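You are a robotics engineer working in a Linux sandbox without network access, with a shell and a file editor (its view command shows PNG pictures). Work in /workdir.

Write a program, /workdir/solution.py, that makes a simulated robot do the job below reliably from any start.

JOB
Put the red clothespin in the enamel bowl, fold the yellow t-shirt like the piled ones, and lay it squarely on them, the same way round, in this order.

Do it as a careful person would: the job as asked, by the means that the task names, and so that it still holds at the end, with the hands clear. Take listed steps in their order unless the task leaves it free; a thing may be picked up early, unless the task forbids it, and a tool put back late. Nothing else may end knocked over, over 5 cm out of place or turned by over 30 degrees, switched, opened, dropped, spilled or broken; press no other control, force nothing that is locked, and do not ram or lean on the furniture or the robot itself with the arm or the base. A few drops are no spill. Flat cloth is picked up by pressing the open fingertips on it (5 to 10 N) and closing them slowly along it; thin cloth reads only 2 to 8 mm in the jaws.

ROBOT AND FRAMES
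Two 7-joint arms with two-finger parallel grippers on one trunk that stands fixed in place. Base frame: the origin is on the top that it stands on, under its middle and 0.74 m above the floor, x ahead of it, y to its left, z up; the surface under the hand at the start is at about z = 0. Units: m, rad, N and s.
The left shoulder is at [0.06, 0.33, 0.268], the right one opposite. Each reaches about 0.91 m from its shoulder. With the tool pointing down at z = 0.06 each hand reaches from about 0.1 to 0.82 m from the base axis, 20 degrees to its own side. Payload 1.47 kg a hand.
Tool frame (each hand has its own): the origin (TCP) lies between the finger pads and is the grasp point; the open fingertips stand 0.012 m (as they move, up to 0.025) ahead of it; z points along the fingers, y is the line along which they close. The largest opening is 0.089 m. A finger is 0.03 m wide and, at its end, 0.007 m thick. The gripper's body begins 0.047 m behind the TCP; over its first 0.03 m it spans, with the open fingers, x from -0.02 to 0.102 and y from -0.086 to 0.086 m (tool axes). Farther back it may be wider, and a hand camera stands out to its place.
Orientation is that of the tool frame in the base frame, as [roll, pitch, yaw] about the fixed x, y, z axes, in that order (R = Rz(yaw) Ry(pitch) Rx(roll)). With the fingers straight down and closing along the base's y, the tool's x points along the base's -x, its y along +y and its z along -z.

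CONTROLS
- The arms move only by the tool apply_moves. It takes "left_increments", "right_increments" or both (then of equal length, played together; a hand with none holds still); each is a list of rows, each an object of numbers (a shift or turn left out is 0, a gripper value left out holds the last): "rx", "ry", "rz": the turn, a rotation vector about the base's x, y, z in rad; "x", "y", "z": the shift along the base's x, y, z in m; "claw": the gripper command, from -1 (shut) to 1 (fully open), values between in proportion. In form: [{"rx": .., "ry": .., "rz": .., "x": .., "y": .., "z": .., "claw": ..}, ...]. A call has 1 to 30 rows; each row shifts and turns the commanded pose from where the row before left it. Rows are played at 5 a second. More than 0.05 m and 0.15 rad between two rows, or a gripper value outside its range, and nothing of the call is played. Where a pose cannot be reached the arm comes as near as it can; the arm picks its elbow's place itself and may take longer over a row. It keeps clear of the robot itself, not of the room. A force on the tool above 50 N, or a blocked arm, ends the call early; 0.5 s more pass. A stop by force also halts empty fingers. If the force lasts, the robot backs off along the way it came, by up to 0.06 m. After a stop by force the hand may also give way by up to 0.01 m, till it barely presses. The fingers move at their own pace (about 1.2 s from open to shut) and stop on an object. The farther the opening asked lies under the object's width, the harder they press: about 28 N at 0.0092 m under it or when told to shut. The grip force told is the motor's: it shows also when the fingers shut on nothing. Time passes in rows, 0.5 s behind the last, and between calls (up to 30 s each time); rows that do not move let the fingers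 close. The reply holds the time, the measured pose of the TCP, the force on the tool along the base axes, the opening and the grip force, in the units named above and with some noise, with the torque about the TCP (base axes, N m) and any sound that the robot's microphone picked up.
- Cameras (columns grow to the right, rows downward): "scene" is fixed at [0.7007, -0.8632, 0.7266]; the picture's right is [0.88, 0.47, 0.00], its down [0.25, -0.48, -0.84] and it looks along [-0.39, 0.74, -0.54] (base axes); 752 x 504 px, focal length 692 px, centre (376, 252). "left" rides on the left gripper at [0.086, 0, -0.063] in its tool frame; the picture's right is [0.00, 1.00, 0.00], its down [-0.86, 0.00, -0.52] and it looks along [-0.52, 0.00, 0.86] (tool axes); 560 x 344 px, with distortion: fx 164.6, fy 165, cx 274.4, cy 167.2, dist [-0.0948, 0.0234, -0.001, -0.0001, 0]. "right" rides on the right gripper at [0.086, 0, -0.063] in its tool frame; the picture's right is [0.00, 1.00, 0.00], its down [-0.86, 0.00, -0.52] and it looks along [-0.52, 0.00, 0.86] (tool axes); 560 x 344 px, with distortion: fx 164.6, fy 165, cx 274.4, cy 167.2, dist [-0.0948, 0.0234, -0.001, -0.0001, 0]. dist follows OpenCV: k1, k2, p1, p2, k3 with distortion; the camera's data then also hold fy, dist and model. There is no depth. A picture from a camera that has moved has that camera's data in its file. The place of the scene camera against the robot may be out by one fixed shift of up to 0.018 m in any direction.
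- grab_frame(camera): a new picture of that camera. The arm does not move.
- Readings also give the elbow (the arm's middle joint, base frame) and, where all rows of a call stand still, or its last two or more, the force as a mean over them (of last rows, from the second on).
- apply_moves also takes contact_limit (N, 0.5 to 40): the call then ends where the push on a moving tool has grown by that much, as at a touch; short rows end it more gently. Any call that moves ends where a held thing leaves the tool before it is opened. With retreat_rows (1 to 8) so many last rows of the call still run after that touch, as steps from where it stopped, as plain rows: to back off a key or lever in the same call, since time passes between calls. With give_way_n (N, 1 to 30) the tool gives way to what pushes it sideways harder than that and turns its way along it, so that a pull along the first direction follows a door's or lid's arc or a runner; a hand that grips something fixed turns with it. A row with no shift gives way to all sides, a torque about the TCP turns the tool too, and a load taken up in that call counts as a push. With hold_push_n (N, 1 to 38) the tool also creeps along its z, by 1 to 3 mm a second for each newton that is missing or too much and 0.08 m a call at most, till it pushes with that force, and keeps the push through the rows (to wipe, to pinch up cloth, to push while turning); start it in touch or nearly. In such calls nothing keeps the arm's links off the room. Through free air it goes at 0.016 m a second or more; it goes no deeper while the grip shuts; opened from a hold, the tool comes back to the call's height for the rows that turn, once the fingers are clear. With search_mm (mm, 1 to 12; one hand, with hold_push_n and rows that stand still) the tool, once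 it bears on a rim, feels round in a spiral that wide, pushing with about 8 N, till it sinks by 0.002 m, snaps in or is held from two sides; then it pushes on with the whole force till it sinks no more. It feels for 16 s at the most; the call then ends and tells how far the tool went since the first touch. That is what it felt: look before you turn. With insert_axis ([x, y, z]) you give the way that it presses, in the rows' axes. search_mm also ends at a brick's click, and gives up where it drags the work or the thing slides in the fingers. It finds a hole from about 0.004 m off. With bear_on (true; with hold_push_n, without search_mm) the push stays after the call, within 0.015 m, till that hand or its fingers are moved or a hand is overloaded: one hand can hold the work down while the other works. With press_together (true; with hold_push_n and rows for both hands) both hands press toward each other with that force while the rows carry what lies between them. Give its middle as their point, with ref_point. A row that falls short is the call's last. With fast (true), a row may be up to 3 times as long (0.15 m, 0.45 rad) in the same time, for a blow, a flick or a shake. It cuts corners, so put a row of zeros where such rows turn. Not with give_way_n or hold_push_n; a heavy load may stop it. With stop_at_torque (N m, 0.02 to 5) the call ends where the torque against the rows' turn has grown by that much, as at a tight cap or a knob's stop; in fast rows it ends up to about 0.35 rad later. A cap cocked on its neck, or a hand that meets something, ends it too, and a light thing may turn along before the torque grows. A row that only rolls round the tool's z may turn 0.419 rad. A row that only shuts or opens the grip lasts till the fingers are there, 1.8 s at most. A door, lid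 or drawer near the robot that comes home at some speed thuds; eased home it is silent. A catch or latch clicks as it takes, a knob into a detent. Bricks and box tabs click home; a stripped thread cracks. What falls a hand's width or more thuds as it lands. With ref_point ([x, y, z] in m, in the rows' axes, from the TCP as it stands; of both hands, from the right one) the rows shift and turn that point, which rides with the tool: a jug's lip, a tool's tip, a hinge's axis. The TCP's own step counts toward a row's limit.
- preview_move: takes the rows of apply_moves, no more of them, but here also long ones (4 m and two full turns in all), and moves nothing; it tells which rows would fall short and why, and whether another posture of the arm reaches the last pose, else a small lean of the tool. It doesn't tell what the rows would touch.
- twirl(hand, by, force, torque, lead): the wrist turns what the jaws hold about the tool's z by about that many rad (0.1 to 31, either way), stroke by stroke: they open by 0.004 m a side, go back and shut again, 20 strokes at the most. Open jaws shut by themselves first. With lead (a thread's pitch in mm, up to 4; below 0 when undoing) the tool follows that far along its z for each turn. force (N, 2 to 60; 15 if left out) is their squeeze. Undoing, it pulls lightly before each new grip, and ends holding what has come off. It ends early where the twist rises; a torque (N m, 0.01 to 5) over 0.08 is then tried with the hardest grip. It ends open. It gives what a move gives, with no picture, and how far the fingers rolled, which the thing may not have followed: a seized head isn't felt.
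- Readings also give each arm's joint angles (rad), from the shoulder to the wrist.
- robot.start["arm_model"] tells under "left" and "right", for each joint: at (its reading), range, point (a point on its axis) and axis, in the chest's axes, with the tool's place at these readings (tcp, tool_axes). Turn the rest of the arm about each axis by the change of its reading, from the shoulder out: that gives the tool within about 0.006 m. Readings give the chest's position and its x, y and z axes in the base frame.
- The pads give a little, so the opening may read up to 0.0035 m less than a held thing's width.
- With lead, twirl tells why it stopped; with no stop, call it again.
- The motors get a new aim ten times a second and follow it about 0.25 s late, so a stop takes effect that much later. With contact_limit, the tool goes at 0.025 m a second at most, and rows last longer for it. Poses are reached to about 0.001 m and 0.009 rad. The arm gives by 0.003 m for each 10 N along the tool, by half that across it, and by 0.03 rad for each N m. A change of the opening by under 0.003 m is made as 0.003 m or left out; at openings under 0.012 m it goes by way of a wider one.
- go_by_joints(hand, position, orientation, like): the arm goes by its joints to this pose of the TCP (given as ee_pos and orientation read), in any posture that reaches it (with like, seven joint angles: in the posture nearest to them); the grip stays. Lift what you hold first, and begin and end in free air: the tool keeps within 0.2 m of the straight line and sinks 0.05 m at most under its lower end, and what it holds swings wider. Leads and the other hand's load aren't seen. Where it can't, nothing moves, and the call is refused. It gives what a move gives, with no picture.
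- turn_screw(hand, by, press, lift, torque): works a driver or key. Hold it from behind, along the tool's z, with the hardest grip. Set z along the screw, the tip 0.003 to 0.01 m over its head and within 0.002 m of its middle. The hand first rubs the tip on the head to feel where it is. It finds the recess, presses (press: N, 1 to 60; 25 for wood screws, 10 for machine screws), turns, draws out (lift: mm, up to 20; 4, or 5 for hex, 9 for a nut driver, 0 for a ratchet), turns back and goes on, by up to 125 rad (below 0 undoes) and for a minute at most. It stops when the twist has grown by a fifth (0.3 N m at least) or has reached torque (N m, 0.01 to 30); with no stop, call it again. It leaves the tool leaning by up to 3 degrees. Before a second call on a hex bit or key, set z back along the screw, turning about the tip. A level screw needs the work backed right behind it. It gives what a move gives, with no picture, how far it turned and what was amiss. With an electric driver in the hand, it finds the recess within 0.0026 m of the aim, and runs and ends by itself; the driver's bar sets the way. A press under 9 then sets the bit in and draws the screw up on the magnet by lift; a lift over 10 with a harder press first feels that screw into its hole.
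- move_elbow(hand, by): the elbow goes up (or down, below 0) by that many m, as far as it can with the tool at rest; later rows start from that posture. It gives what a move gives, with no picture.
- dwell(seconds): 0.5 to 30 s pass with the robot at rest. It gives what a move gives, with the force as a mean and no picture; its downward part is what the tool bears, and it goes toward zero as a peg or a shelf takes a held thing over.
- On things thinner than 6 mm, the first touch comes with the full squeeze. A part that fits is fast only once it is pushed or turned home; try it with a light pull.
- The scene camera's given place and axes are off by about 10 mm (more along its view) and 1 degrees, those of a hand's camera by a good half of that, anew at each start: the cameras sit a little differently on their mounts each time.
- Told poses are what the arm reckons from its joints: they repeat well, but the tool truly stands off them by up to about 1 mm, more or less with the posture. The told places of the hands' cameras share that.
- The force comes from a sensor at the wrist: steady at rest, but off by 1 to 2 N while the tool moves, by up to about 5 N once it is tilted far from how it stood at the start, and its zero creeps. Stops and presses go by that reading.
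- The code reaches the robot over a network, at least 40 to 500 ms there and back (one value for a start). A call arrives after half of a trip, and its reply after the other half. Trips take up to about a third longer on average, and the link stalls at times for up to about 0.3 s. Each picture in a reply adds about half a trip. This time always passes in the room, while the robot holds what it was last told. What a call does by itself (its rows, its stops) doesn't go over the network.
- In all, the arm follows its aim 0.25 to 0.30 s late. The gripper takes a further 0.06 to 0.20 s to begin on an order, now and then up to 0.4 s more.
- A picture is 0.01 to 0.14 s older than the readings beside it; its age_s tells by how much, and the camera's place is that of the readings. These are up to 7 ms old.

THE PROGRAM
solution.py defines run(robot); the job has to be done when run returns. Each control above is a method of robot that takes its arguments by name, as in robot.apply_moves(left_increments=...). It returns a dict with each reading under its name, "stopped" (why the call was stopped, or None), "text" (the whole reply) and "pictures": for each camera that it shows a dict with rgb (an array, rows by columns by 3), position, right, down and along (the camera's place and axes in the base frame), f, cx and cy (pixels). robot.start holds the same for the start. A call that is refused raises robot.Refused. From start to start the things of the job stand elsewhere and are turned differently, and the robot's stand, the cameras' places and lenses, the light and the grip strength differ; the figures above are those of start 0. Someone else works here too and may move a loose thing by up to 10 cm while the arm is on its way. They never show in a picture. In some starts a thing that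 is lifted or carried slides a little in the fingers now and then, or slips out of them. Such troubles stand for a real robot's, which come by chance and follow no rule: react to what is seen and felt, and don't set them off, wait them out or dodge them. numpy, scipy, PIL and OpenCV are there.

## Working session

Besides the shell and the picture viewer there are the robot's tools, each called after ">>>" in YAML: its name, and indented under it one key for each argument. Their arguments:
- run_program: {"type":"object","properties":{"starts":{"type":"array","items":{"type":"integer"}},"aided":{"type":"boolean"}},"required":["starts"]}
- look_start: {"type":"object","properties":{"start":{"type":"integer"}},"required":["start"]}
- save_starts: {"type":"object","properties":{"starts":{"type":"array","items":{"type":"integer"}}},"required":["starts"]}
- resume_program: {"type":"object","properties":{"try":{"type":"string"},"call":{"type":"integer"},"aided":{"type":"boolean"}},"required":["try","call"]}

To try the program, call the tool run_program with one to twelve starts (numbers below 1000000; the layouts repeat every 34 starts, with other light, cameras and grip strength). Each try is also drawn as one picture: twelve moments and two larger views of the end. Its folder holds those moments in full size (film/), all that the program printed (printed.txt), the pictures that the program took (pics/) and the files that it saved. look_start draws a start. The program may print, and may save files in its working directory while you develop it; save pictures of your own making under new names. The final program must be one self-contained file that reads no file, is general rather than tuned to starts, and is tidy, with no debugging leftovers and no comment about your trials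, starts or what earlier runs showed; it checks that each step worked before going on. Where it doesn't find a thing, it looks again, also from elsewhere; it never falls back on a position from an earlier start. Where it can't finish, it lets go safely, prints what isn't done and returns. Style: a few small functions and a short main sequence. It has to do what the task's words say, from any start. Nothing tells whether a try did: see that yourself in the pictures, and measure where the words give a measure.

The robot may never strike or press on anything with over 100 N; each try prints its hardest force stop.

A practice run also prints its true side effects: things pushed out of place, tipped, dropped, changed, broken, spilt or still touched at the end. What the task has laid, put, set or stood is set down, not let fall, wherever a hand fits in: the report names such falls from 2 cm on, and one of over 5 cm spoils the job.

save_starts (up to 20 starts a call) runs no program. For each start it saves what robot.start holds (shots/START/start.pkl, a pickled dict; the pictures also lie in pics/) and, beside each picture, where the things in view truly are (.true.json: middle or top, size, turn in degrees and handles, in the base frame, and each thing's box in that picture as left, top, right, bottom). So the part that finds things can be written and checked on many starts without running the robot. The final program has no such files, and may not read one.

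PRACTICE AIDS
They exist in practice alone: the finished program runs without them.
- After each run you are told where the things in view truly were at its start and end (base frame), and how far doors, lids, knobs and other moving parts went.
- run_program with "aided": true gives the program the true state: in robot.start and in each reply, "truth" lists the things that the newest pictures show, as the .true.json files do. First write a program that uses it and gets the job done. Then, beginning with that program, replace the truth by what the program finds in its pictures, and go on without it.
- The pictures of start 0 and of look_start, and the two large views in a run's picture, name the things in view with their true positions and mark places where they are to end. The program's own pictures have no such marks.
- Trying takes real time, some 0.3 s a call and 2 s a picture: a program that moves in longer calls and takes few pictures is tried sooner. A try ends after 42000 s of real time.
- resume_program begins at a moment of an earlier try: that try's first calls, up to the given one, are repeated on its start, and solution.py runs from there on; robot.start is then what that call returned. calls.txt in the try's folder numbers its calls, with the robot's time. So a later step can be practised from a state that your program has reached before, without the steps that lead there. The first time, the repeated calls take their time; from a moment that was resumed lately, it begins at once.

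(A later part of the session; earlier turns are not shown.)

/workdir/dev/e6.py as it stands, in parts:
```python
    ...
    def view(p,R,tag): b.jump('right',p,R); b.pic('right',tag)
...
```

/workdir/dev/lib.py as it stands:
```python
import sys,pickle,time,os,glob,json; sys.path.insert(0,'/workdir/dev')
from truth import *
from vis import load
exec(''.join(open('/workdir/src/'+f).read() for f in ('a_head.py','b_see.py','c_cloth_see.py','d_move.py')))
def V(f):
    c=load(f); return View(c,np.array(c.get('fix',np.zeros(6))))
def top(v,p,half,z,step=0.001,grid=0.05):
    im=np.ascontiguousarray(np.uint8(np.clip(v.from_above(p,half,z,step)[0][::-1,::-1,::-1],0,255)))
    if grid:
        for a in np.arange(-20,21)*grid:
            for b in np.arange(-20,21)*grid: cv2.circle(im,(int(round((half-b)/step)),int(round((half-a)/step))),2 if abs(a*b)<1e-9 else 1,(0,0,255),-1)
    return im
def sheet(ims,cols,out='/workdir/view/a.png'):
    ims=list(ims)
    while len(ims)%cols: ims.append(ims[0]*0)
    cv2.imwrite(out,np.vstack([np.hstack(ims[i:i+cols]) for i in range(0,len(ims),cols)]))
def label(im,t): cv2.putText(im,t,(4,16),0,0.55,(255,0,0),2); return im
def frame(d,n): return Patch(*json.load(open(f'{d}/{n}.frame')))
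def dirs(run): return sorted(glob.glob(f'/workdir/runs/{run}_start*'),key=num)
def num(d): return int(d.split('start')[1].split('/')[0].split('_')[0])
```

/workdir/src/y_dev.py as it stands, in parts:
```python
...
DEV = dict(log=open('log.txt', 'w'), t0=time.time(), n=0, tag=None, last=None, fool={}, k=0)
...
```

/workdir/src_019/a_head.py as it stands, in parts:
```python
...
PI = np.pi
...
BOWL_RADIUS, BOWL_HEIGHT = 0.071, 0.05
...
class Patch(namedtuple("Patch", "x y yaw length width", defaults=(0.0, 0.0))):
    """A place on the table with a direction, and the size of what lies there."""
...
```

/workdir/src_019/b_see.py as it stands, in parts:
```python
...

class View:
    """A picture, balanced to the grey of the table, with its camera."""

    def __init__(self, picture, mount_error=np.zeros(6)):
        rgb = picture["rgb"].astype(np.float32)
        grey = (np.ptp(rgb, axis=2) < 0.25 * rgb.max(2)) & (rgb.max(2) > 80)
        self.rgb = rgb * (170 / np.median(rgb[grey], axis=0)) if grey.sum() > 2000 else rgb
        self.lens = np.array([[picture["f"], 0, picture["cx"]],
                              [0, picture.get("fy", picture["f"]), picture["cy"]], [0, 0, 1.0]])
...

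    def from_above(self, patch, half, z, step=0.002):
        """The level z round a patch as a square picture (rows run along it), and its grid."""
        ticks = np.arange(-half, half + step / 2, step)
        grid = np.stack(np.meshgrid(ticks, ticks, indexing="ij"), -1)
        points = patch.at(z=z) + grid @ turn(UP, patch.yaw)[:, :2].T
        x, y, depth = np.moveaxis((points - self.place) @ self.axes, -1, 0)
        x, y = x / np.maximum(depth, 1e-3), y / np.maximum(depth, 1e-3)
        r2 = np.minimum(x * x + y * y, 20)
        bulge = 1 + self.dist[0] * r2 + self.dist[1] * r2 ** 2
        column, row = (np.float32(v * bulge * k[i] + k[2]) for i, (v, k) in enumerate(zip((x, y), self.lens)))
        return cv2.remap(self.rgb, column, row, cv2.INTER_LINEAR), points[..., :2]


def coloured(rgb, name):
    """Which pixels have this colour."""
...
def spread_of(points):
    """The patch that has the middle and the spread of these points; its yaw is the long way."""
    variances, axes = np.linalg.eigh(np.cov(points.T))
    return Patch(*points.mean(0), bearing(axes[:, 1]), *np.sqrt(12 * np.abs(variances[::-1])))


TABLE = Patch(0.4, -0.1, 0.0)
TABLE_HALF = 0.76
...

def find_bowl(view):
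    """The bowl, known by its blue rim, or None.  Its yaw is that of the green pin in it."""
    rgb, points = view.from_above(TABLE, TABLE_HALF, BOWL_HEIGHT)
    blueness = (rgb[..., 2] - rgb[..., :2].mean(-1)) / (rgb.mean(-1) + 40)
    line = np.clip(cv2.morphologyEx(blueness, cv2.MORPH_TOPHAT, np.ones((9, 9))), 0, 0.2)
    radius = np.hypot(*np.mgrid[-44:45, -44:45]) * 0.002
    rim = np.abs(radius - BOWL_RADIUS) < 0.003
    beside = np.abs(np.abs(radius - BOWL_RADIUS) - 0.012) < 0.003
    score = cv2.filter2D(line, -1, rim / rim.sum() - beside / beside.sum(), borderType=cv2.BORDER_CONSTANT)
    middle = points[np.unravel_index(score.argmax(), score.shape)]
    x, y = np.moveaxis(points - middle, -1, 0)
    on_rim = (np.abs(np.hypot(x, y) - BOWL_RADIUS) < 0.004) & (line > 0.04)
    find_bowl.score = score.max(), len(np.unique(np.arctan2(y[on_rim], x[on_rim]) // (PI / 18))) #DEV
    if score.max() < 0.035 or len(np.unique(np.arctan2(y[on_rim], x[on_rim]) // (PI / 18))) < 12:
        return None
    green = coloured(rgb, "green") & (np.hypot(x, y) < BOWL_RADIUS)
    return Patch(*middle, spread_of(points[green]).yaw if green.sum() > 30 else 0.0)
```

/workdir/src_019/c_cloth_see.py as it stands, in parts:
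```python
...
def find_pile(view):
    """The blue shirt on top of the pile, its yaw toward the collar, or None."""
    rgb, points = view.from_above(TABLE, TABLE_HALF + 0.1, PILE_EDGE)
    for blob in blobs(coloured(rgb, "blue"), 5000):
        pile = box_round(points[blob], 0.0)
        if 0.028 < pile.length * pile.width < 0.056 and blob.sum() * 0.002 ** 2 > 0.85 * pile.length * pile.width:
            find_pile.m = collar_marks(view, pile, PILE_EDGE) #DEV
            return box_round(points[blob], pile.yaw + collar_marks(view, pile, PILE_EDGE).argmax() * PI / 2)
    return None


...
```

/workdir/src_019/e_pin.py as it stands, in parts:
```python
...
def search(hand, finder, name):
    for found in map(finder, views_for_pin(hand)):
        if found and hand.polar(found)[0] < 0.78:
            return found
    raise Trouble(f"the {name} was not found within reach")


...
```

>>> run_program:
  starts: [103,104,106,107,109,111,113,116,117,120,124,128]
  aided: true

```text
start 103: the program ran to its end; ended at 64 s after 42 calls; force stops 0; side effects: none; picture: runs/023_start103/film.png
truly, at the start (base frame, m): red clothespin middle [0.185, 0.067, 0.008], turned 64.0 degrees; enamel bowl middle [0.482, 0.233, 0.025], turned -23.0 degrees; yellow t-shirt middle [0.414, -0.188, 0.002], its own corners (two of the hem, then the upper outer ends) [[0.183, -0.355, 0.002], [0.182, -0.022, 0.002], [0.529, 0.065, 0.003], [0.529, -0.44, 0.003]], the middle of its top edge [0.617, -0.188, 0.002], 100% lying open; green clothespin middle [0.477, 0.222, 0.012], turned 153.0 degrees; blue clothespin middle [0.487, 0.244, 0.012], turned -15.0 degrees
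truly, at the end (base frame, m): red clothespin middle [0.487, 0.243, 0.028], turned 63.0 degrees; enamel bowl middle [0.482, 0.233, 0.025], turned -23.0 degrees; yellow t-shirt middle [0.414, -0.188, 0.002], its own corners (two of the hem, then the upper outer ends) [[0.183, -0.355, 0.002], [0.182, -0.022, 0.002], [0.529, 0.065, 0.003], [0.529, -0.44, 0.003]], the middle of its top edge [0.617, -0.188, 0.002], 100% lying open; folded blue t-shirt middle [0.264, -0.63, 0.031], turned -58.0 degrees
Not done: put the red clothespin in the bowl; fold the yellow t-shirt; lay it squarely on the pile (the bowl could not be reached).

start 104: the program ran to its end; ended at 272 s after 136 calls; force stops 0; side effects: none; picture: runs/023_start104/film.png
truly, at the start (base frame, m): red clothespin middle [0.092, 0.059, 0.008], turned -16.0 degrees; enamel bowl middle [0.356, 0.246, 0.025], turned 114.0 degrees; yellow t-shirt middle [0.491, -0.13, 0.002], its own corners (two of the hem, then the upper outer ends) [[0.462, -0.414, 0.002], [0.213, -0.193, 0.002], [0.377, 0.123, 0.003], [0.756, -0.211, 0.003]], the middle of its top edge [0.625, 0.022, 0.002], 100% lying open; green clothespin middle [0.367, 0.251, 0.012], turned -70.0 degrees; blue clothespin middle [0.345, 0.241, 0.012], turned 122.0 degrees; folded blue t-shirt middle [0.758, -0.48, 0.031], turned -45.0 degrees; folded green t-shirt middle [0.772, -0.478, 0.01], turned -48.0 degrees
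truly, at the end (base frame, m): red clothespin middle [0.345, 0.238, 0.028], turned -154.0 degrees; enamel bowl middle [0.356, 0.246, 0.025], turned 114.0 degrees; yellow t-shirt middle [0.748, -0.481, 0.053], its own corners (two of the hem, then the upper outer ends) [[0.76, -0.366, 0.05], [0.851, -0.476, 0.05], [0.739, -0.422, 0.06], [0.802, -0.486, 0.051]], the middle of its top edge [0.825, -0.386, 0.043], 29% lying open; blue clothespin middle [0.345, 0.241, 0.012], turned 122.0 degrees
pack z40 | e0 9 -7 210 185 168 -4 z94 | e1 5 -5 215 185 166 0 z82 | e2 6 2 217 187 174 0 z79 | e3 6 4 217 188 170 0 z78 | e4 6 5 217 190 172 0 z78 | pat(-95,0) z78 | pat(-95,0) z78 | pat(-60,0) z78 | pat(-95,0) z78 | e5 4 6 223 188 174 3 z78 | The t-shirt lies within 1.2 cm of the pile's size and edges.

start 106: the program ran to its end; ended at 235 s after 126 calls; force stops 0; side effects: none; picture: runs/023_start106/film.png
truly, at the start (base frame, m): red clothespin middle [0.335, 0.115, 0.008], turned -173.0 degrees; enamel bowl middle [0.593, 0.186, 0.025], turned -38.0 degrees; yellow t-shirt middle [0.403, -0.184, 0.002], its own corners (two of the hem, then the upper outer ends) [[0.18, -0.362, 0.002], [0.163, -0.029, 0.002], [0.505, 0.074, 0.003], [0.53, -0.43, 0.003]], the middle of its top edge [0.606, -0.173, 0.002], 100% lying open; green clothespin middle [0.586, 0.176, 0.012], turned 138.0 degrees; blue clothespin middle [0.6, 0.195, 0.012], turned -30.0 degrees
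truly, at the end (base frame, m): red clothespin middle [0.596, 0.186, 0.028], turned -134.0 degrees; enamel bowl middle [0.593, 0.186, 0.025], turned -38.0 degrees; yellow t-shirt middle [0.264, -0.612, 0.054], its own corners (two of the hem, then the upper outer ends) [[0.36, -0.592, 0.052], [0.318, -0.669, 0.047], [0.316, -0.584, 0.052], [0.272, -0.658, 0.05]], the middle of its top edge [0.375, -0.65, 0.043], 28% lying open; folded blue t-shirt middle [0.274, -0.611, 0.031], turned -109.0 degrees
pack z43 | e0 16 -5 200 181 166 0 z104 | e1 4 -4 214 184 172 1 z87 | e2 5 -6 215 187 184 -1 z87 | pat(-95,30) z84 | pat(-95,-30) z78 | pat(-60,0) z78 | pat(30,0) z77 | e3 4 -6 217 185 186 -2 z77 | The t-shirt lies within 1.2 cm of the pile's size and edges.

start 107: the program ran to its end; ended at 210 s after 119 calls; force stops 0; side effects: none; picture: runs/023_start107/film.png
truly, at the start (base frame, m): red clothespin middle [0.309, 0.223, 0.008], turned -106.0 degrees; enamel bowl middle [0.451, 0.196, 0.025], turned 34.0 degrees; yellow t-shirt middle [0.387, -0.156, 0.002], its own corners (two of the hem, then the upper outer ends) [[0.15, -0.315, 0.002], [0.161, 0.018, 0.002], [0.51, 0.092, 0.003], [0.494, -0.412, 0.003]], the middle of its top edge [0.59, -0.163, 0.002], 100% lying open; blue clothespin middle [0.444, 0.206, 0.012], turned 42.0 degrees; green clothespin middle [0.457, 0.186, 0.012], turned -150.0 degrees
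truly, at the end (base frame, m): red clothespin middle [0.446, 0.198, 0.028], turned -60.0 degrees; enamel bowl middle [0.451, 0.196, 0.025], turned 34.0 degrees; yellow t-shirt middle [0.339, -0.636, 0.054], its own corners (two of the hem, then the upper outer ends) [[0.401, -0.562, 0.051], [0.418, -0.664, 0.048], [0.365, -0.58, 0.054], [0.373, -0.635, 0.047]], the middle of its top edge [0.454, -0.591, 0.043], 29% lying open
pack z47 | e0 11 -2 202 183 176 0 z97 | e1 1 -1 219 185 174 0 z82 | e2 1 -1 220 188 182 1 z82 | pat(-95,0) z76 | pat(-95,0) z76 | pat(-60,0) z75 | pat(-95,0) z75 | e3 -1 -1 224 186 184 2 z75 | The t-shirt lies within 1.1 cm of the pile's size and edges.

start 109: the program ran to its end; ended at 221 s after 125 calls; force stops 0; side effects: none; picture: runs/023_start109/film.png
truly, at the start (base frame, m): red clothespin middle [0.454, 0.047, 0.008], turned 144.0 degrees; enamel bowl middle [0.615, 0.199, 0.025], turned 74.0 degrees; yellow t-shirt middle [0.399, -0.247, 0.002], its own corners (two of the hem, then the upper outer ends) [[0.178, -0.427, 0.002], [0.158, -0.095, 0.002], [0.498, 0.011, 0.003], [0.53, -0.491, 0.003]], the middle of its top edge [0.601, -0.234, 0.002], 100% lying open; blue clothespin middle [0.603, 0.203, 0.012], turned 82.0 degrees; green clothespin middle [0.626, 0.196, 0.012], turned -110.0 degrees
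truly, at the end (base frame, m): red clothespin middle [0.615, 0.198, 0.028], turned 159.0 degrees; enamel bowl middle [0.615, 0.199, 0.025], turned 74.0 degrees; yellow t-shirt middle [0.272, -0.61, 0.052], its own corners (two of the hem, then the upper outer ends) [[0.324, -0.575, 0.053], [0.35, -0.668, 0.05], [0.311, -0.559, 0.06], [0.306, -0.657, 0.054]], the middle of its top edge [0.397, -0.607, 0.043], 29% lying open; folded blue t-shirt middle [0.287, -0.61, 0.031], turned -85.0 degrees
pack z71 | e0 22 0 182 182 171 -4 z112 | e1 2 1 219 184 175 -4 z90 | e2 2 1 221 186 179 -4 z84 | pat(-95,30) z82 | pat(-95,-30) z76 | pat(-60,0) z76 | pat(30,0) z75 | e3 0 1 223 185 180 -3 z75 | The t-shirt lies within 1.4 cm of the pile's size and edges.

start 111: the program ran to its end; ended at 244 s after 132 calls; force stops 0; side effects: none; picture: runs/023_start111/film.png
truly, at the start (base frame, m): red clothespin middle [0.289, 0.16, 0.008], turned -47.0 degrees; enamel bowl middle [0.5, 0.397, 0.025], turned -100.0 degrees; yellow t-shirt middle [0.438, -0.101, 0.002], its own corners (two of the hem, then the upper outer ends) [[0.205, -0.265, 0.002], [0.209, 0.068, 0.002], [0.556, 0.15, 0.003], [0.55, -0.355, 0.003]], the middle of its top edge [0.641, -0.104, 0.002], 100% lying open; green clothespin middle [0.488, 0.399, 0.012], turned 76.0 degrees; blue clothespin middle [0.512, 0.395, 0.012], turned -92.0 degrees
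truly, at the end (base frame, m): red clothespin middle [0.494, 0.389, 0.028], turned -12.0 degrees; enamel bowl middle [0.5, 0.397, 0.025], turned -100.0 degrees; yellow t-shirt middle [0.269, -0.478, 0.053], its own corners (two of the hem, then the upper outer ends) [[0.321, -0.477, 0.049], [0.312, -0.533, 0.048], [0.327, -0.444, 0.057], [0.298, -0.522, 0.05]], the middle of its top edge [0.387, -0.502, 0.054], 29% lying open; folded blue t-shirt middle [0.291, -0.481, 0.031], turned -104.0 degrees; folded green t-shirt middle [0.299, -0.493, 0.01], turned -106.0 degrees
pack z52 | e0 7 -1 209 176 158 1 z109 | e1 -5 0 219 179 156 0 z84 | e2 -6 0 219 182 170 2 z84 | e3 -6 0 218 183 174 2 z84 | pat(-80,0) z77 | pat(-90,35) z77 | pat(-90,-35) z76 | pat(0,0) z76 | pat(60,0) z76 | e4 -6 0 223 181 176 1 z76 | The t-shirt lies within 1.3 cm of the pile's size and edges.

start 113: the program ran to its end; ended at 214 s after 123 calls; force stops 0; side effects: none; picture: runs/023_start113/film.png
truly, at the start (base frame, m): red clothespin middle [0.124, 0.069, 0.008], turned -15.0 degrees; enamel bowl middle [0.184, 0.198, 0.025], turned -147.0 degrees; yellow t-shirt middle [0.406, -0.114, 0.002], its own corners (two of the hem, then the upper outer ends) [[0.359, -0.396, 0.002], [0.124, -0.16, 0.002], [0.31, 0.145, 0.003], [0.665, -0.213, 0.003]], the middle of its top edge [0.55, 0.028, 0.002], 100% lying open; blue clothespin middle [0.191, 0.188, 0.012], turned -139.0 degrees; green clothespin middle [0.178, 0.208, 0.012], turned 29.0 degrees; folded blue t-shirt middle [0.636, -0.456, 0.031], turned -13.0 degrees; folded green t-shirt middle [0.648, -0.45, 0.01], turned -16.0 degrees
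truly, at the end (base frame, m): red clothespin middle [0.185, 0.207, 0.028], turned -65.0 degrees; enamel bowl middle [0.184, 0.198, 0.025], turned -147.0 degrees; yellow t-shirt middle [0.638, -0.475, 0.053], its own corners (two of the hem, then the upper outer ends) [[0.618, -0.354, 0.047], [0.694, -0.395, 0.05], [0.6, -0.44, 0.054], [0.66, -0.46, 0.046]], the middle of its top edge [0.666, -0.366, 0.047], 28% lying open; blue clothespin middle [0.19, 0.189, 0.012], turned -139.0 degrees; green clothespin middle [0.178, 0.208, 0.012], turned 29.0 degrees
pack z40 | e0 0 -3 203 185 180 3 z99 | e1 -4 -3 208 186 182 2 z85 | e2 -5 -8 207 189 188 2 z88 | pat(-95,0) z75 | pat(-95,0) z77 | pat(-60,0) z74 | pat(-95,0) z73 | e3 -7 -9 210 185 188 0 z73 | The t-shirt lies within 1.8 cm of the pile's size and edges.

start 116: the program ran to its end; ended at 211 s after 119 calls; force stops 0; side effects: none; picture: runs/023_start116/film.png
truly, at the start (base frame, m): red clothespin middle [0.19, 0.053, 0.008], turned 43.0 degrees; enamel bowl middle [0.292, 0.211, 0.025], turned -25.0 degrees; yellow t-shirt middle [0.461, -0.174, 0.002], its own corners (two of the hem, then the upper outer ends) [[0.428, -0.457, 0.002], [0.182, -0.232, 0.002], [0.352, 0.081, 0.003], [0.725, -0.259, 0.003]], the middle of its top edge [0.598, -0.024, 0.002], 100% lying open; green clothespin middle [0.287, 0.2, 0.012], turned 151.0 degrees; blue clothespin middle [0.297, 0.222, 0.012], turned -17.0 degrees
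truly, at the end (base frame, m): red clothespin middle [0.295, 0.207, 0.028], turned 90.0 degrees; enamel bowl middle [0.292, 0.211, 0.025], turned -25.0 degrees; yellow t-shirt middle [0.707, -0.485, 0.053], its own corners (two of the hem, then the upper outer ends) [[0.752, -0.392, 0.053], [0.798, -0.469, 0.045], [0.714, -0.428, 0.061], [0.75, -0.5, 0.048]], the middle of its top edge [0.804, -0.414, 0.047], 29% lying open; green clothespin middle [0.287, 0.2, 0.012], turned 151.0 degrees; blue clothespin middle [0.297, 0.222, 0.012], turned -17.0 degrees
pack z43 | e0 9 1 206 185 170 0 z94 | e1 2 1 213 185 172 0 z83 | e2 3 0 215 188 180 0 z79 | pat(-95,0) z74 | pat(-95,0) z74 | pat(-60,0) z74 | pat(-95,0) z73 | e3 0 -1 218 186 180 -2 z73 | The t-shirt lies within 0.9 cm of the pile's size and edges.

start 117: the program ran to its end; ended at 229 s after 127 calls; force stops 0; side effects: none; picture: runs/023_start117/film.png
truly, at the start (base frame, m): red clothespin middle [0.197, 0.077, 0.008], turned -71.0 degrees; enamel bowl middle [0.322, 0.204, 0.025], turned -117.0 degrees; yellow t-shirt middle [0.484, -0.153, 0.002], its own corners (two of the hem, then the upper outer ends) [[0.438, -0.434, 0.002], [0.202, -0.199, 0.002], [0.387, 0.107, 0.003], [0.743, -0.25, 0.003]], the middle of its top edge [0.627, -0.009, 0.002], 100% lying open; blue clothespin middle [0.333, 0.199, 0.012], turned -109.0 degrees; green clothespin middle [0.312, 0.21, 0.012], turned 59.0 degrees; folded blue t-shirt middle [0.719, -0.487, 0.031], turned -74.0 degrees; folded green t-shirt middle [0.726, -0.49, 0.01], turned -76.0 degrees
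truly, at the end (base frame, m): red clothespin middle [0.325, 0.208, 0.028], turned -31.0 degrees; enamel bowl middle [0.322, 0.204, 0.025], turned -117.0 degrees; yellow t-shirt middle [0.707, -0.491, 0.053], its own corners (two of the hem, then the upper outer ends) [[0.791, -0.409, 0.044], [0.786, -0.522, 0.052], [0.718, -0.454, 0.051], [0.741, -0.521, 0.047]], the middle of its top edge [0.821, -0.456, 0.043], 28% lying open; green clothespin middle [0.312, 0.21, 0.012], turned 59.0 degrees; blue clothespin middle [0.333, 0.199, 0.012], turned -109.0 degrees
pack z50 | e0 12 -2 196 185 170 -2 z105 | e1 2 0 208 182 168 1 z93 | e2 3 -2 210 183 178 0 z92 | pat(-80,0) z83 | pat(-90,35) z76 | pat(-90,-35) z77 | pat(0,0) z77 | pat(60,0) z76 | e3 2 -2 213 183 180 0 z76 | The t-shirt lies within 0.6 cm of the pile's size and edges.

start 120: the program ran to its end; ended at 277 s after 140 calls; force stops 0; side effects: none; picture: runs/023_start120/film.png
truly, at the start (base frame, m): red clothespin middle [0.253, -0.064, 0.008], turned 46.0 degrees; enamel bowl middle [0.216, 0.164, 0.025], turned 163.0 degrees; yellow t-shirt middle [0.469, -0.185, 0.002], its own corners (two of the hem, then the upper outer ends) [[0.405, -0.463, 0.002], [0.185, -0.212, 0.002], [0.389, 0.081, 0.003], [0.721, -0.299, 0.003]], the middle of its top edge [0.622, -0.051, 0.002], 100% lying open; blue clothespin middle [0.213, 0.153, 0.012], turned 171.0 degrees; green clothespin middle [0.22, 0.176, 0.012], turned -21.0 degrees
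truly, at the end (base frame, m): red clothespin middle [0.222, 0.15, 0.028], turned 71.0 degrees; enamel bowl middle [0.216, 0.164, 0.025], turned 163.0 degrees; yellow t-shirt middle [0.634, -0.5, 0.053], its own corners (two of the hem, then the upper outer ends) [[0.663, -0.458, 0.049], [0.724, -0.496, 0.046], [0.647, -0.441, 0.059], [0.679, -0.498, 0.046]], the middle of its top edge [0.738, -0.434, 0.051], 29% lying open; green clothespin middle [0.22, 0.176, 0.012], turned -21.0 degrees; blue clothespin middle [0.213, 0.153, 0.012], turned 171.0 degrees
pack z46 | e0 3 -5 215 182 156 0 z92 | e1 -4 -5 218 180 158 1 z81 | e2 -3 -5 219 181 166 0 z80 | e3 -3 -6 219 183 168 0 z80 | e4 -3 -6 219 183 168 0 z80 | pat(-80,0) z75 | pat(-90,35) z75 | pat(-90,-35) z74 | pat(0,0) z75 | pat(60,0) z74 | e5 -4 -5 223 180 170 1 z74 | The t-shirt lies within 0.9 cm of the pile's size and edges.

start 124: the program ran to its end; ended at 217 s after 128 calls; force stops 0; side effects: none; picture: runs/023_start124/film.png
truly, at the start (base frame, m): red clothespin middle [0.583, 0.169, 0.008], turned -166.0 degrees; enamel bowl middle [0.343, 0.036, 0.025], turned -112.0 degrees; yellow t-shirt middle [0.384, -0.3, 0.002], its own corners (two of the hem, then the upper outer ends) [[0.153, -0.467, 0.002], [0.153, -0.134, 0.002], [0.499, -0.048, 0.003], [0.499, -0.552, 0.003]], the middle of its top edge [0.587, -0.3, 0.002], 100% lying open; blue clothespin middle [0.354, 0.032, 0.012], turned -104.0 degrees; green clothespin middle [0.332, 0.041, 0.012], turned 64.0 degrees
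truly, at the end (base frame, m): red clothespin middle [0.346, 0.035, 0.028], turned 153.0 degrees; enamel bowl middle [0.343, 0.036, 0.025], turned -112.0 degrees; yellow t-shirt middle [0.348, -0.716, 0.053], its own corners (two of the hem, then the upper outer ends) [[0.446, -0.692, 0.047], [0.404, -0.788, 0.052], [0.401, -0.687, 0.051], [0.375, -0.74, 0.047]], the middle of its top edge [0.462, -0.753, 0.044], 29% lying open
pack z47 | e0 3 -3 210 185 184 0 z96 | e1 -3 -3 215 185 184 0 z85 | e2 -2 -3 216 188 188 -3 z83 | pat(-95,30) z81 | pat(-95,-30) z77 | pat(-60,0) z77 | pat(30,0) z76 | e3 -4 -3 219 187 190 -1 z76 | The t-shirt lies within 1.4 cm of the pile's size and edges.

start 128: the program ran to its end; ended at 208 s after 123 calls; force stops 0; side effects: none; picture: runs/023_start128/film.png
truly, at the start (base frame, m): red clothespin middle [0.114, 0.176, 0.008], turned -40.0 degrees; enamel bowl middle [0.315, 0.201, 0.025], turned -157.0 degrees; yellow t-shirt middle [0.419, -0.187, 0.002], its own corners (two of the hem, then the upper outer ends) [[0.443, -0.471, 0.002], [0.157, -0.3, 0.002], [0.261, 0.041, 0.003], [0.694, -0.218, 0.003]], the middle of its top edge [0.523, -0.013, 0.002], 100% lying open; blue clothespin middle [0.32, 0.19, 0.012], turned -149.0 degrees; green clothespin middle [0.31, 0.212, 0.012], turned 19.0 degrees
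truly, at the end (base frame, m): red clothespin middle [0.316, 0.2, 0.028], turned 105.0 degrees; enamel bowl middle [0.315, 0.201, 0.025], turned -157.0 degrees; yellow t-shirt middle [0.702, -0.54, 0.054], its own corners (two of the hem, then the upper outer ends) [[0.79, -0.471, 0.051], [0.805, -0.549, 0.051], [0.713, -0.488, 0.063], [0.721, -0.53, 0.047]], the middle of its top edge [0.803, -0.503, 0.043], 28% lying open; green clothespin middle [0.31, 0.212, 0.012], turned 19.0 degrees; blue clothespin middle [0.32, 0.19, 0.012], turned -150.0 degrees
pack z39 | e0 1 -5 202 185 174 0 z95 | e1 -5 -3 205 186 176 1 z84 | e2 -6 -2 206 189 184 3 z82 | pat(-95,0) z76 | pat(-95,0) z77 | pat(-60,0) z76 | pat(-95,0) z73 | e3 -7 -2 210 187 186 1 z73 | The t-shirt lies within 1.4 cm of the pile's size and edges.
```

```bash
cd /workdir && grep -v '^truth' runs/023_start103/log.txt | cut -c1-260
```

```text
[{'name': 'red clothespin', 'centre': [0.185, 0.067, 0.008], 'size': [0.084, 0.016, 0.016], 'yaw': 64.0, 'tilt': 0, 'foot_top_z': [0.0, 0.016]}, {'name': 'enamel bowl', 'centre': [0.482, 0.233, 0.025], 'size': [0.144, 0.144, 0.051], 'yaw': -23.0, 'tilt': 0, 'f
[3.1 13] R fly tip=[ 0.25  -0.461  0.42 ] z=[-0.  0. -1.] f=[0.0, -0.6, -0.3] gap=0.0888 g=0.0 q=[-0.6 -0.7  0.   2.   0.   1.9 -1.6] 
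pic p00 left
[7.1 30] L fly tip=[0.198 0.072 0.14 ] z=[-0.  0. -1.] f=[0.1, -0.1, 0.0] gap=0.0888 g=0.0 q=[ 1.1 -0.6  0.   2.7  0.   1.  -1. ] 
pic p01 left
[9.7 43] L fly tip=[0.184 0.067 0.14 ] z=[-0.  0. -1.] f=[0.1, 0.1, 0.1] gap=0.0888 g=0.1 q=[ 1.1 -0.6  0.   2.7  0.   1.  -0.9] 
pic p02 left
[11.8 52] L play 2 {} tip=[0.183 0.067 0.06 ] z=[-0.  0. -1.] f=[0.1, 0.0, 0.0] gap=0.06 g=0.0 q=[ 1.1 -0.3  0.   2.9  0.   0.6 -0.9] 
pic p03 left
[15.8 67] L play 2 {'contact_limit': 6} tip=[0.183 0.063 0.003] z=[-0.  0. -1.] f=[0.0, 0.1, 0.1] gap=0.06 g=0.1 q=[ 1.1 -0.1  0.   2.9  0.   0.4 -0.9] 
[17.7 74] L play 1 {} tip=[0.183 0.063 0.003] z=[-0.  0. -1.] f=[0.0, 0.0, 0.1] gap=0.0152 g=27.9 q=[ 1.1 -0.1  0.   2.9  0.   0.4 -0.9] 
[19.7 83] L play 5 {} tip=[0.182 0.062 0.14 ] z=[-0. -0. -1.] f=[0.1, 0.0, 0.2] gap=0.0152 g=27.7 q=[ 1.1 -0.5  0.   2.7  0.   1.  -0.9] 
pic p04 left
pic p05 scene
[24.3 108] L fly tip=[0.46  0.238 0.14 ] z=[-0. -0. -1.] f=[-0.1, -0.4, -0.2] gap=0.0152 g=28.3 q=[ 0.3 -0.1 -0.   2.4 -0.   0.9 -1.8] 
pic p06 left
[26.8 122] L fly tip=[0.482 0.238 0.14 ] z=[-0. -0. -1.] f=[0.1, -0.1, -0.3] gap=0.0152 g=27.6 q=[ 0.2 -0.  -0.   2.3 -0.   0.9 -1.8] 
pic p07 left
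[29.0 133] L play 2 {} tip=[0.484 0.238 0.081] z=[ 0.01  0.   -1.  ] f=[0.0, -0.2, -0.2] gap=0.0152 g=27.7 q=[ 0.2  0.1 -0.   2.4 -0.   0.7 -1.8] 
pic p08 left
[31.1 144] L play 2 {} tip=[0.483 0.238 0.14 ] z=[ 0.01  0.   -1.  ] f=[-0.3, 0.2, -0.3] gap=0.0152 g=27.8 q=[ 0.2 -0.  -0.   2.3 -0.   0.9 -1.8] 
pic p09 left
[33.7 157] L fly tip=[0.485 0.238 0.14 ] z=[ 0.01  0.   -1.  ] f=[-0.1, 0.2, -0.1] gap=0.0152 g=27.5 q=[ 0.2 -0.  -0.   2.3 -0.   0.9 -1.8] 
pic p10 left
[35.9 168] L play 2 {} tip=[0.48 0.24 0.08] z=[-0.01 -0.   -1.  ] f=[0.0, 0.0, -0.2] gap=0.0152 g=27.8 q=[ 0.2  0.1 -0.   2.4  0.   0.7 -1.8] 
pic p11 left
[38.0 179] L play 2 {} tip=[0.479 0.24  0.14 ] z=[-0.01 -0.   -1.  ] f=[-0.2, -0.3, 0.0] gap=0.0152 g=27.8 q=[ 0.2 -0.1 -0.   2.3  0.   0.9 -1.8] 
pic p12 left
[40.5 191] L fly tip=[0.484 0.238 0.14 ] z=[-0.01 -0.   -1.  ] f=[0.0, -0.1, -0.2] gap=0.0152 g=27.8 q=[ 0.2 -0.  -0.   2.3  0.   0.9 -1.8] 
pic p13 left
[42.8 203] L play 2 {} tip=[0.48 0.24 0.08] z=[ 0.01  0.   -1.  ] f=[-0.2, -0.1, 0.0] gap=0.0152 g=27.4 q=[ 0.2  0.1 -0.   2.4 -0.   0.7 -1.8] 
pic p14 left
[45.0 215] L play 2 {} tip=[0.48 0.24 0.14] z=[ 0.01  0.   -1.  ] f=[0.4, -0.1, -0.5] gap=0.0152 g=27.9 q=[ 0.2 -0.1 -0.   2.3 -0.   0.9 -1.8] 
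pic p15 left
[47.7 229] L fly tip=[0.484 0.238 0.14 ] z=[ 0. -0. -1.] f=[0.1, 0.0, -0.4] gap=0.0152 g=28.1 q=[ 0.2 -0.  -0.   2.3  0.   0.9 -1.8] 
pic p16 left
[49.9 242] L play 2 {} tip=[0.485 0.238 0.08 ] z=[-0.    0.01 -1.  ] f=[0.5, -0.1, -0.1] gap=0.0152 g=27.3 q=[ 0.2  0.1 -0.   2.3 -0.   0.7 -1.8] 
pic p17 left
[52.0 254] L play 2 {} tip=[0.484 0.238 0.14 ] z=[-0.    0.01 -1.  ] f=[-0.1, -0.2, -0.1] gap=0.0152 g=27.4 q=[ 0.2 -0.  -0.   2.3 -0.   0.9 -1.8] 
Traceback (most recent call last):
  File "solution.py", line 904, in run
    put_pin_in_bowl(left)
    ~~~~~~~~~~~~~~~^^^^^^
  File "solution.py", line 594, in put_pin_in_bowl
    set_pin_in_bowl(hand)
    ~~~~~~~~~~~~~~~^^^^^^
  File "solution.py", line 578, in set_pin_in_bowl
    raise Trouble("the bowl could not be reached")
<run_path>.Trouble: the bowl could not be reached

[58.0 281] L play 3 {'contact_limit': 4} tip=[0.484 0.238 0.023] z=[-0.    0.01 -1.  ] f=[0.0, 0.1, 0.7] gap=0.0152 g=27.3 q=[ 0.2  0.2 -0.   2.4 -0.   0.6 -1.8] STOP:stopped in row 3 (left hand): the force on the tool changed by as much as was asked; the comm
[60.0 290] L play 6 {} tip=[0.484 0.238 0.143] z=[ 0.    0.01 -1.  ] f=[0.2, 0.0, -0.6] gap=0.03 g=0.1 q=[ 0.2 -0.   0.   2.3 -0.   0.9 -1.8] 
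[62.3 298] L fly tip=[0.25 0.2  0.42] z=[ 0.01  0.   -1.  ] f=[0.2, -0.3, 0.0] gap=0.03 g=0.0 q=[ 0.6 -0.7  0.   2.  -0.   1.8 -1.6] 
[63.7 303] R fly tip=[ 0.25 -0.46  0.42] z=[ 0. -0. -1.] f=[-0.3, -0.4, 0.1] gap=0.0888 g=0.0 q=[-0.6 -0.7  0.   2.   0.   1.8 -1.6] 
```

View /workdir/runs/023_start103/film.png

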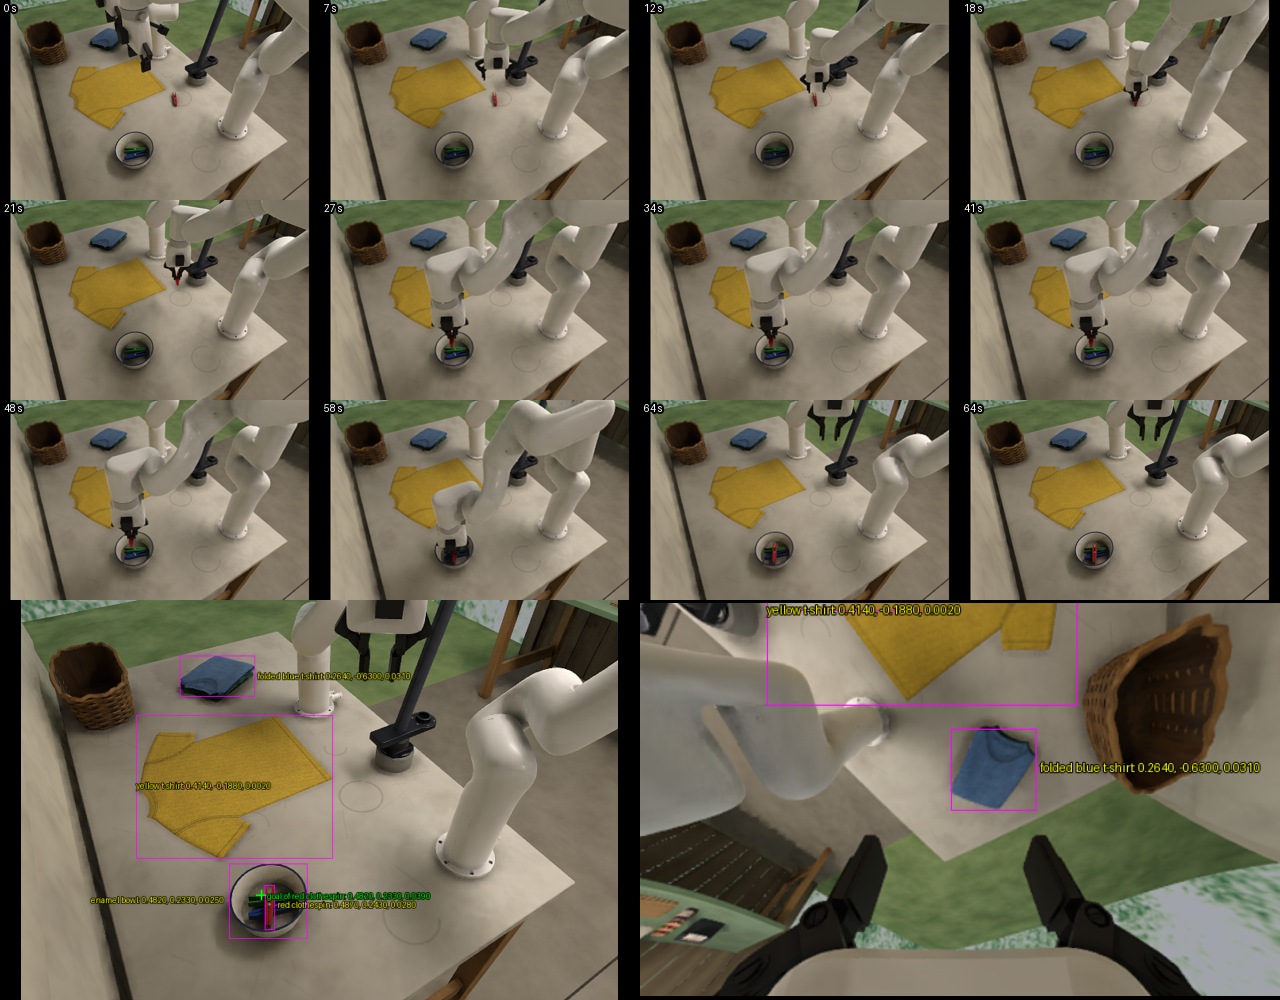

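```bash
cd /workdir && cat > dev/t_low.py <<'EOF'
exec(open('/workdir/dev/lib.py').read())
import re
# every left-hand picture taken while the pin is held: bowl score by height
out=[]
for run in sys.argv[1:]:
  for d in dirs(run):
    L=open(d+'/log.txt').read().split('\n'); z=None; s=''
    for l in L:
        m=re.search(r' L .* tip=\[(.*?)\].*gap=([\d.]+)',l)
        if m: z=float(m.group(1).split()[2]); gap=float(m.group(2))
        m=re.match(r'pic (\w+) left',l)
        if m and z and gap<0.028:
            b=find_bowl(V(f'{d}/{m.group(1)}.png')); s+=' %s z%.2f %.3f/%d%s'%(m.group(1),z,*find_bowl.score,'' if b else '!')
    print(run,num(d),s[:230])
EOF
python3 dev/t_low.py 023 019 018; python3 - <<'EOF'
import cv2,numpy as np
d='/workdir/runs/023_start103/'
cv2.imwrite('/workdir/view/a.png',np.hstack([cv2.resize(cv2.imread(d+f+'.png'),None,fx=1.6,fy=1.6,interpolation=cv2.INTER_CUBIC) for f in ('p07','p08')]))
EOF
```

```text
023 103  p04 z0.14 0.024/11! p06 z0.14 0.040/25 p07 z0.14 0.038/24 p08 z0.08 0.027/21! p09 z0.14 0.036/24 p10 z0.14 0.037/23 p11 z0.08 0.028/22! p12 z0.14 0.037/25 p13 z0.14 0.037/25 p14 z0.08 0.029/22! p15 z0.14 0.037/26 p16 z0.14 0.037/
023 104  p05 z0.14 0.055/24 p06 z0.14 0.065/37 p07 z0.08 0.056/29
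023 106  p03 z0.14 0.023/19! p05 z0.14 0.116/36 p06 z0.08 0.108/37
023 107  p03 z0.14 0.119/37 p04 z0.14 0.115/35 p05 z0.08 0.109/37
023 109  p03 z0.14 0.119/34 p04 z0.14 0.101/37 p05 z0.08 0.092/37
023 111  p04 z0.14 0.077/29 p05 z0.14 0.119/33 p06 z0.08 0.113/36
023 113  p05 z0.14 0.047/25 p06 z0.14 0.044/25 p07 z0.08 0.038/24
023 116  p03 z0.14 0.037/32 p04 z0.14 0.089/37 p05 z0.08 0.064/37
023 117  p05 z0.14 0.086/37 p06 z0.14 0.096/35 p07 z0.08 0.092/35
023 120  p04 z0.14 0.043/31 p05 z0.14 0.045/27 p06 z0.14 0.054/29 p07 z0.08 0.042/23
023 124  p03 z0.14 0.025/14! p05 z0.14 0.086/36 p06 z0.14 0.083/35 p07 z0.08 0.068/34
023 128  p05 z0.14 0.080/37 p06 z0.14 0.102/37 p07 z0.08 0.088/37
019 68  p05 z0.14 0.026/14! p07 z0.14 0.106/37 p08 z0.14 0.104/37 p09 z0.08 0.099/37
019 71  p05 z0.14 0.026/8! p07 z0.14 0.102/36 p08 z0.14 0.103/36 p09 z0.08 0.095/33
019 73  p03 z0.14 0.103/37 p04 z0.14 0.101/37 p05 z0.08 0.093/37
019 74  p04 z0.14 0.022/12! p06 z0.14 0.067/36 p07 z0.08 0.053/36
019 76  p03 z0.14 0.080/37 p04 z0.14 0.087/36 p05 z0.14 0.090/37 p10 z0.14 0.030/19! p12 z0.14 0.083/34 p13 z0.14 0.088/35 p14 z0.08 0.068/26
019 78  p06 z0.14 0.015/16! p08 z0.30 0.105/35 p09 z0.14 0.123/37 p10 z0.14 0.119/37 p17 z0.14 0.015/16! p19 z0.30 0.104/34 p20 z0.14 0.115/37 p21 z0.14 0.111/37 p22 z0.08 0.107/37
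019 80  p03 z0.14 0.056/15 p04 z0.14 0.109/37 p09 z0.14 0.058/15 p10 z0.14 0.099/35 p11 z0.08 0.094/34
019 85  p03 z0.14 0.042/22 p04 z0.14 0.042/22 p09 z0.14 0.039/23 p10 z0.14 0.049/26 p11 z0.08 0.040/26
019 92  p04 z0.14 0.027/13! p06 z0.14 0.119/37 p07 z0.08 0.102/36
019 93  p04 z0.14 0.053/23 p05 z0.14 0.065/36 p06 z0.14 0.065/36 p13 z0.14 0.048/25 p14 z0.14 0.069/35 p15 z0.14 0.065/37 p16 z0.08 0.045/28
019 97  p04 z0.14 0.076/37 p05 z0.14 0.121/36 p06 z0.08 0.113/37
019 100  p03 z0.14 0.025/18! p05 z0.14 0.120/37 p06 z0.14 0.109/37 p11 z0.14 0.105/37 p12 z0.14 0.104/35 p13 z0.08 0.092/35
018 41  p03 z0.14 0.068/31 p04 z0.14 0.073/36 p05 z0.08 0.045/31
018 47  p05 z0.14 0.032/32! p07 z0.14 0.080/37 p08 z0.14 0.091/35 p09 z0.08 0.073/37
018 50  p03 z0.14 0.092/29 p04 z0.14 0.100/37 p05 z0.08 0.076/36
018 52  p03 z0.14 0.042/35 p04 z0.14 0.093/36 p05 z0.08 0.083/36
018 53  p05 z0.14 0.072/37 p06 z0.14 0.070/37 p07 z0.08 0.047/25
018 55  p03 z0.14 0.078/21 p04 z0.14 0.130/37 p05 z0.08 0.115/35
018 57  p04 z0.14 0.132/37 p05 z0.14 0.111/35 p06 z0.08 0.108/36
018 58  p05 z0.14 0.028/14! p07 z0.14 0.091/37 p08 z0.08 0.062/35
018 61  p05 z0.14 0.040/13 p06 z0.14 0.067/34 p07 z0.14 0.065/37 p08 z0.08 0.052/28
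018 62  p05 z0.14 0.089/37 p06 z0.14 0.105/34 p07 z0.08 0.103/35
018 63  p03 z0.14 0.057/37 p04 z0.14 0.105/37 p05 z0.08 0.102/37
018 67  p04 z0.14 0.065/23 p05 z0.14 0.106/37 p06 z0.08 0.084/37
```

View /workdir/view/a.png

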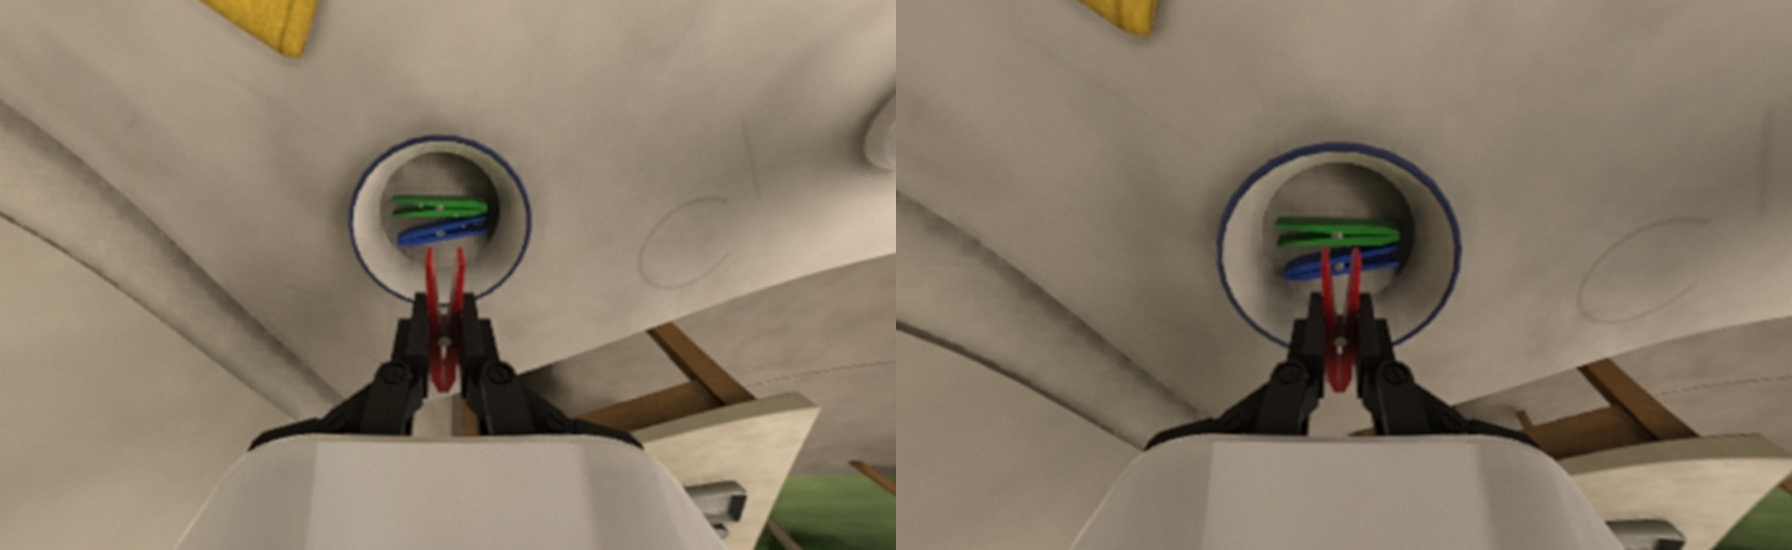

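```bash
cd /workdir && cat > /tmp/t.py <<'EOF'
exec(open('/workdir/dev/lib.py').read())
for f in ['023_start103/p07','023_start103/p08','023_start113/p06','023_start113/p07','023_start120/p07','019_start85/p11','023_start107/p05','018_start41/p05']:
    v=V('/workdir/runs/'+f+'.png'); s=''
    for BOWL_RADIUS in np.arange(0.062,0.081,0.002):
        find_bowl(v); s+=' %.0f:%.3f'%(BOWL_RADIUS*1000,find_bowl.score[0])
    print(f,s)
EOF
python3 /tmp/t.py; ls dev; cat dev/t_pin*.py 2>/dev/null | head -40; ls shots | wc -l
```

```text
023_start103/p07  62:0.070 64:0.095 66:0.086 68:0.062 70:0.042 72:0.032 74:0.028 76:0.026 78:0.027 80:0.026
023_start103/p08  62:0.092 64:0.075 66:0.047 68:0.031 70:0.027 72:0.026 74:0.023 76:0.022 78:0.020 80:0.019
023_start113/p06  62:0.036 64:0.034 66:0.036 68:0.042 70:0.044 72:0.050 74:0.073 76:0.104 78:0.111 80:0.080
023_start113/p07  62:0.031 64:0.032 66:0.032 68:0.033 70:0.037 72:0.041 74:0.043 76:0.057 78:0.084 80:0.111
023_start120/p07  62:0.033 64:0.035 66:0.036 68:0.037 70:0.038 72:0.041 74:0.054 76:0.080 78:0.110 80:0.120
019_start85/p11  62:0.034 64:0.037 66:0.034 68:0.032 70:0.037 72:0.042 74:0.048 76:0.069 78:0.092 80:0.103
023_start107/p05  62:0.042 64:0.038 66:0.053 68:0.072 70:0.100 72:0.105 74:0.071 76:0.049 78:0.039 80:0.036
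018_start41/p05  62:0.038 64:0.039 66:0.039 68:0.037 70:0.040 72:0.058 74:0.088 76:0.102 78:0.086 80:0.060
base.py
centres.py
e1.py
e2.py
e3.py
e4.py
e5.py
e6.py
final.sh
hemview.py
kin.py
lib.py
mk.sh
mock.py
mock_cloth.py
mont.py
piles.json
sheet.py
stage.py
t_bowl.py
t_cal.py
t_frames.py
t_hang.py
t_hover.py
t_low.py
t_pile.py
t_pin.py
t_reach.py
t_shirt.py
t_stage.py
t_tmpl.py
tops.py
truth.py
vis.py
import sys,pickle; sys.path.insert(0,'/workdir/dev')
from truth import *
exec(open('src/a_head.py').read()+open('src/b_see.py').read())
for i in range(34):
    st=pickle.load(open(f'shots/{i}/start.pkl','rb')); th=truth(i); s=f'{i:2d}'
    for c in ('scene','left','right'):
        v=View(st['pictures'][c]); p=find_pin(v); b=find_bowl(v); t=th['red clothespin']
        s+=f' | {c[0]} '+(f'p {1000*np.hypot(p.x-t["centre"][0],p.y-t["centre"][1]):3.0f} {np.degrees(wrapped(p.yaw-np.radians(t["yaw"]),PI)):3.0f}' if p else 'p   -   -')
        t=th['enamel bowl']
        s+=(f' b {1000*np.hypot(b.x-t["centre"][0],b.y-t["centre"][1]):3.0f}' if b else ' b   -')+f' {find_bowl.score:.2f}'
    print(s)
34
```

```bash
cd /workdir && python3 - <<'EOF'
p='src/b_see.py'; s=open(p).read()
a=s.index('def find_bowl(view):')
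s=s[:a]+'''def best_ring(line, radius):
    """How clearly a ring of this radius (in pixels) shows in a picture of lines, its middle, and the radius."""
    off = np.abs(np.hypot(*np.mgrid[-51:52, -51:52]) - radius)
    ring, beside = off < 1.5, np.abs(off - 6) < 1.5
    score = cv2.filter2D(line, -1, ring / ring.sum() - beside / beside.sum(), borderType=cv2.BORDER_CONSTANT)
    return score.max(), np.unravel_index(score.argmax(), score.shape), radius


def find_bowl(view):
    """The bowl, known by its blue rim, or None.  Its yaw is that of the green pin in it."""
    rgb, points = view.from_above(TABLE, TABLE_HALF, BOWL_HEIGHT)
    blueness = (rgb[..., 2] - rgb[..., :2].mean(-1)) / (rgb.mean(-1) + 40)
    line = np.clip(cv2.morphologyEx(blueness, cv2.MORPH_TOPHAT, np.ones((9, 9))), 0, 0.2)
    score, middle, radius = max(best_ring(line, BOWL_RADIUS / PIXEL * scale) for scale in np.linspace(0.8, 1.2, 9))
    x, y = np.moveaxis(points - points[middle], -1, 0)
    on_rim = (np.abs(np.hypot(x, y) - radius * PIXEL) < 0.004) & (line > 0.04)
    find_bowl.score = score, len(np.unique(np.arctan2(y[on_rim], x[on_rim]) // (PI / 18))), radius * PIXEL, points[middle] #DEV
    if score < 0.035 or len(np.unique(np.arctan2(y[on_rim], x[on_rim]) // (PI / 18))) < 12:
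        return None
    green = coloured(rgb, "green") & (np.hypot(x, y) < BOWL_RADIUS)
    return Patch(*points[middle], spread_of(points[green]).yaw if green.sum() > 30 else 0.0)


'''
s=s.replace('''class View:''','''PIXEL = 0.002                           # of the pictures that are drawn from above


class View:''').replace("step=0.002):","step=PIXEL):")
open(p,'w').write(s)
p='src/c_cloth_see.py'; s=open(p).read()
s=s.replace("blob.sum() * 0.002 ** 2","blob.sum() * PIXEL ** 2"); open(p,'w').write(s)
EOF
tail -c 300 src/b_see.py; head -c 200 src/c_cloth_see.py; cat dev/truth.py; git -C /workdir status 2>/dev/null | head -2; df -h /workdir | tail -1
```

```text
XEL, points[middle] #DEV
    if score < 0.035 or len(np.unique(np.arctan2(y[on_rim], x[on_rim]) // (PI / 18))) < 12:
        return None
    green = coloured(rgb, "green") & (np.hypot(x, y) < BOWL_RADIUS)
    return Patch(*points[middle], spread_of(points[green]).yaw if green.sum() > 30 else 0.0)


def cloth_edge(view):
    """Pixels along the edge of the largest yellow thing, where it borders on the bare table."""
    rgb = cv2.resize(view.rgb, None, fx=3, fy=3, interpolation=cv2.INTER_CUBIC)
 import json,numpy as np
def truth(i):
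    th={}
    for c in ['scene','left','right']:
        for t in json.load(open(f'/workdir/shots/{i%34}/pics/000_{c}.true.json'))['things']: th[t['name']]=t
    return th
def shirt(th):
    t=th['yellow t-shirt']; c=np.array(t['own_corners']); o=(c[0]+c[1])/2; d=np.array(t['neck'])-o
    return o[:2],np.arctan2(d[1],d[0])
/dev/vda        252G  3.4G   78G   5% /
```

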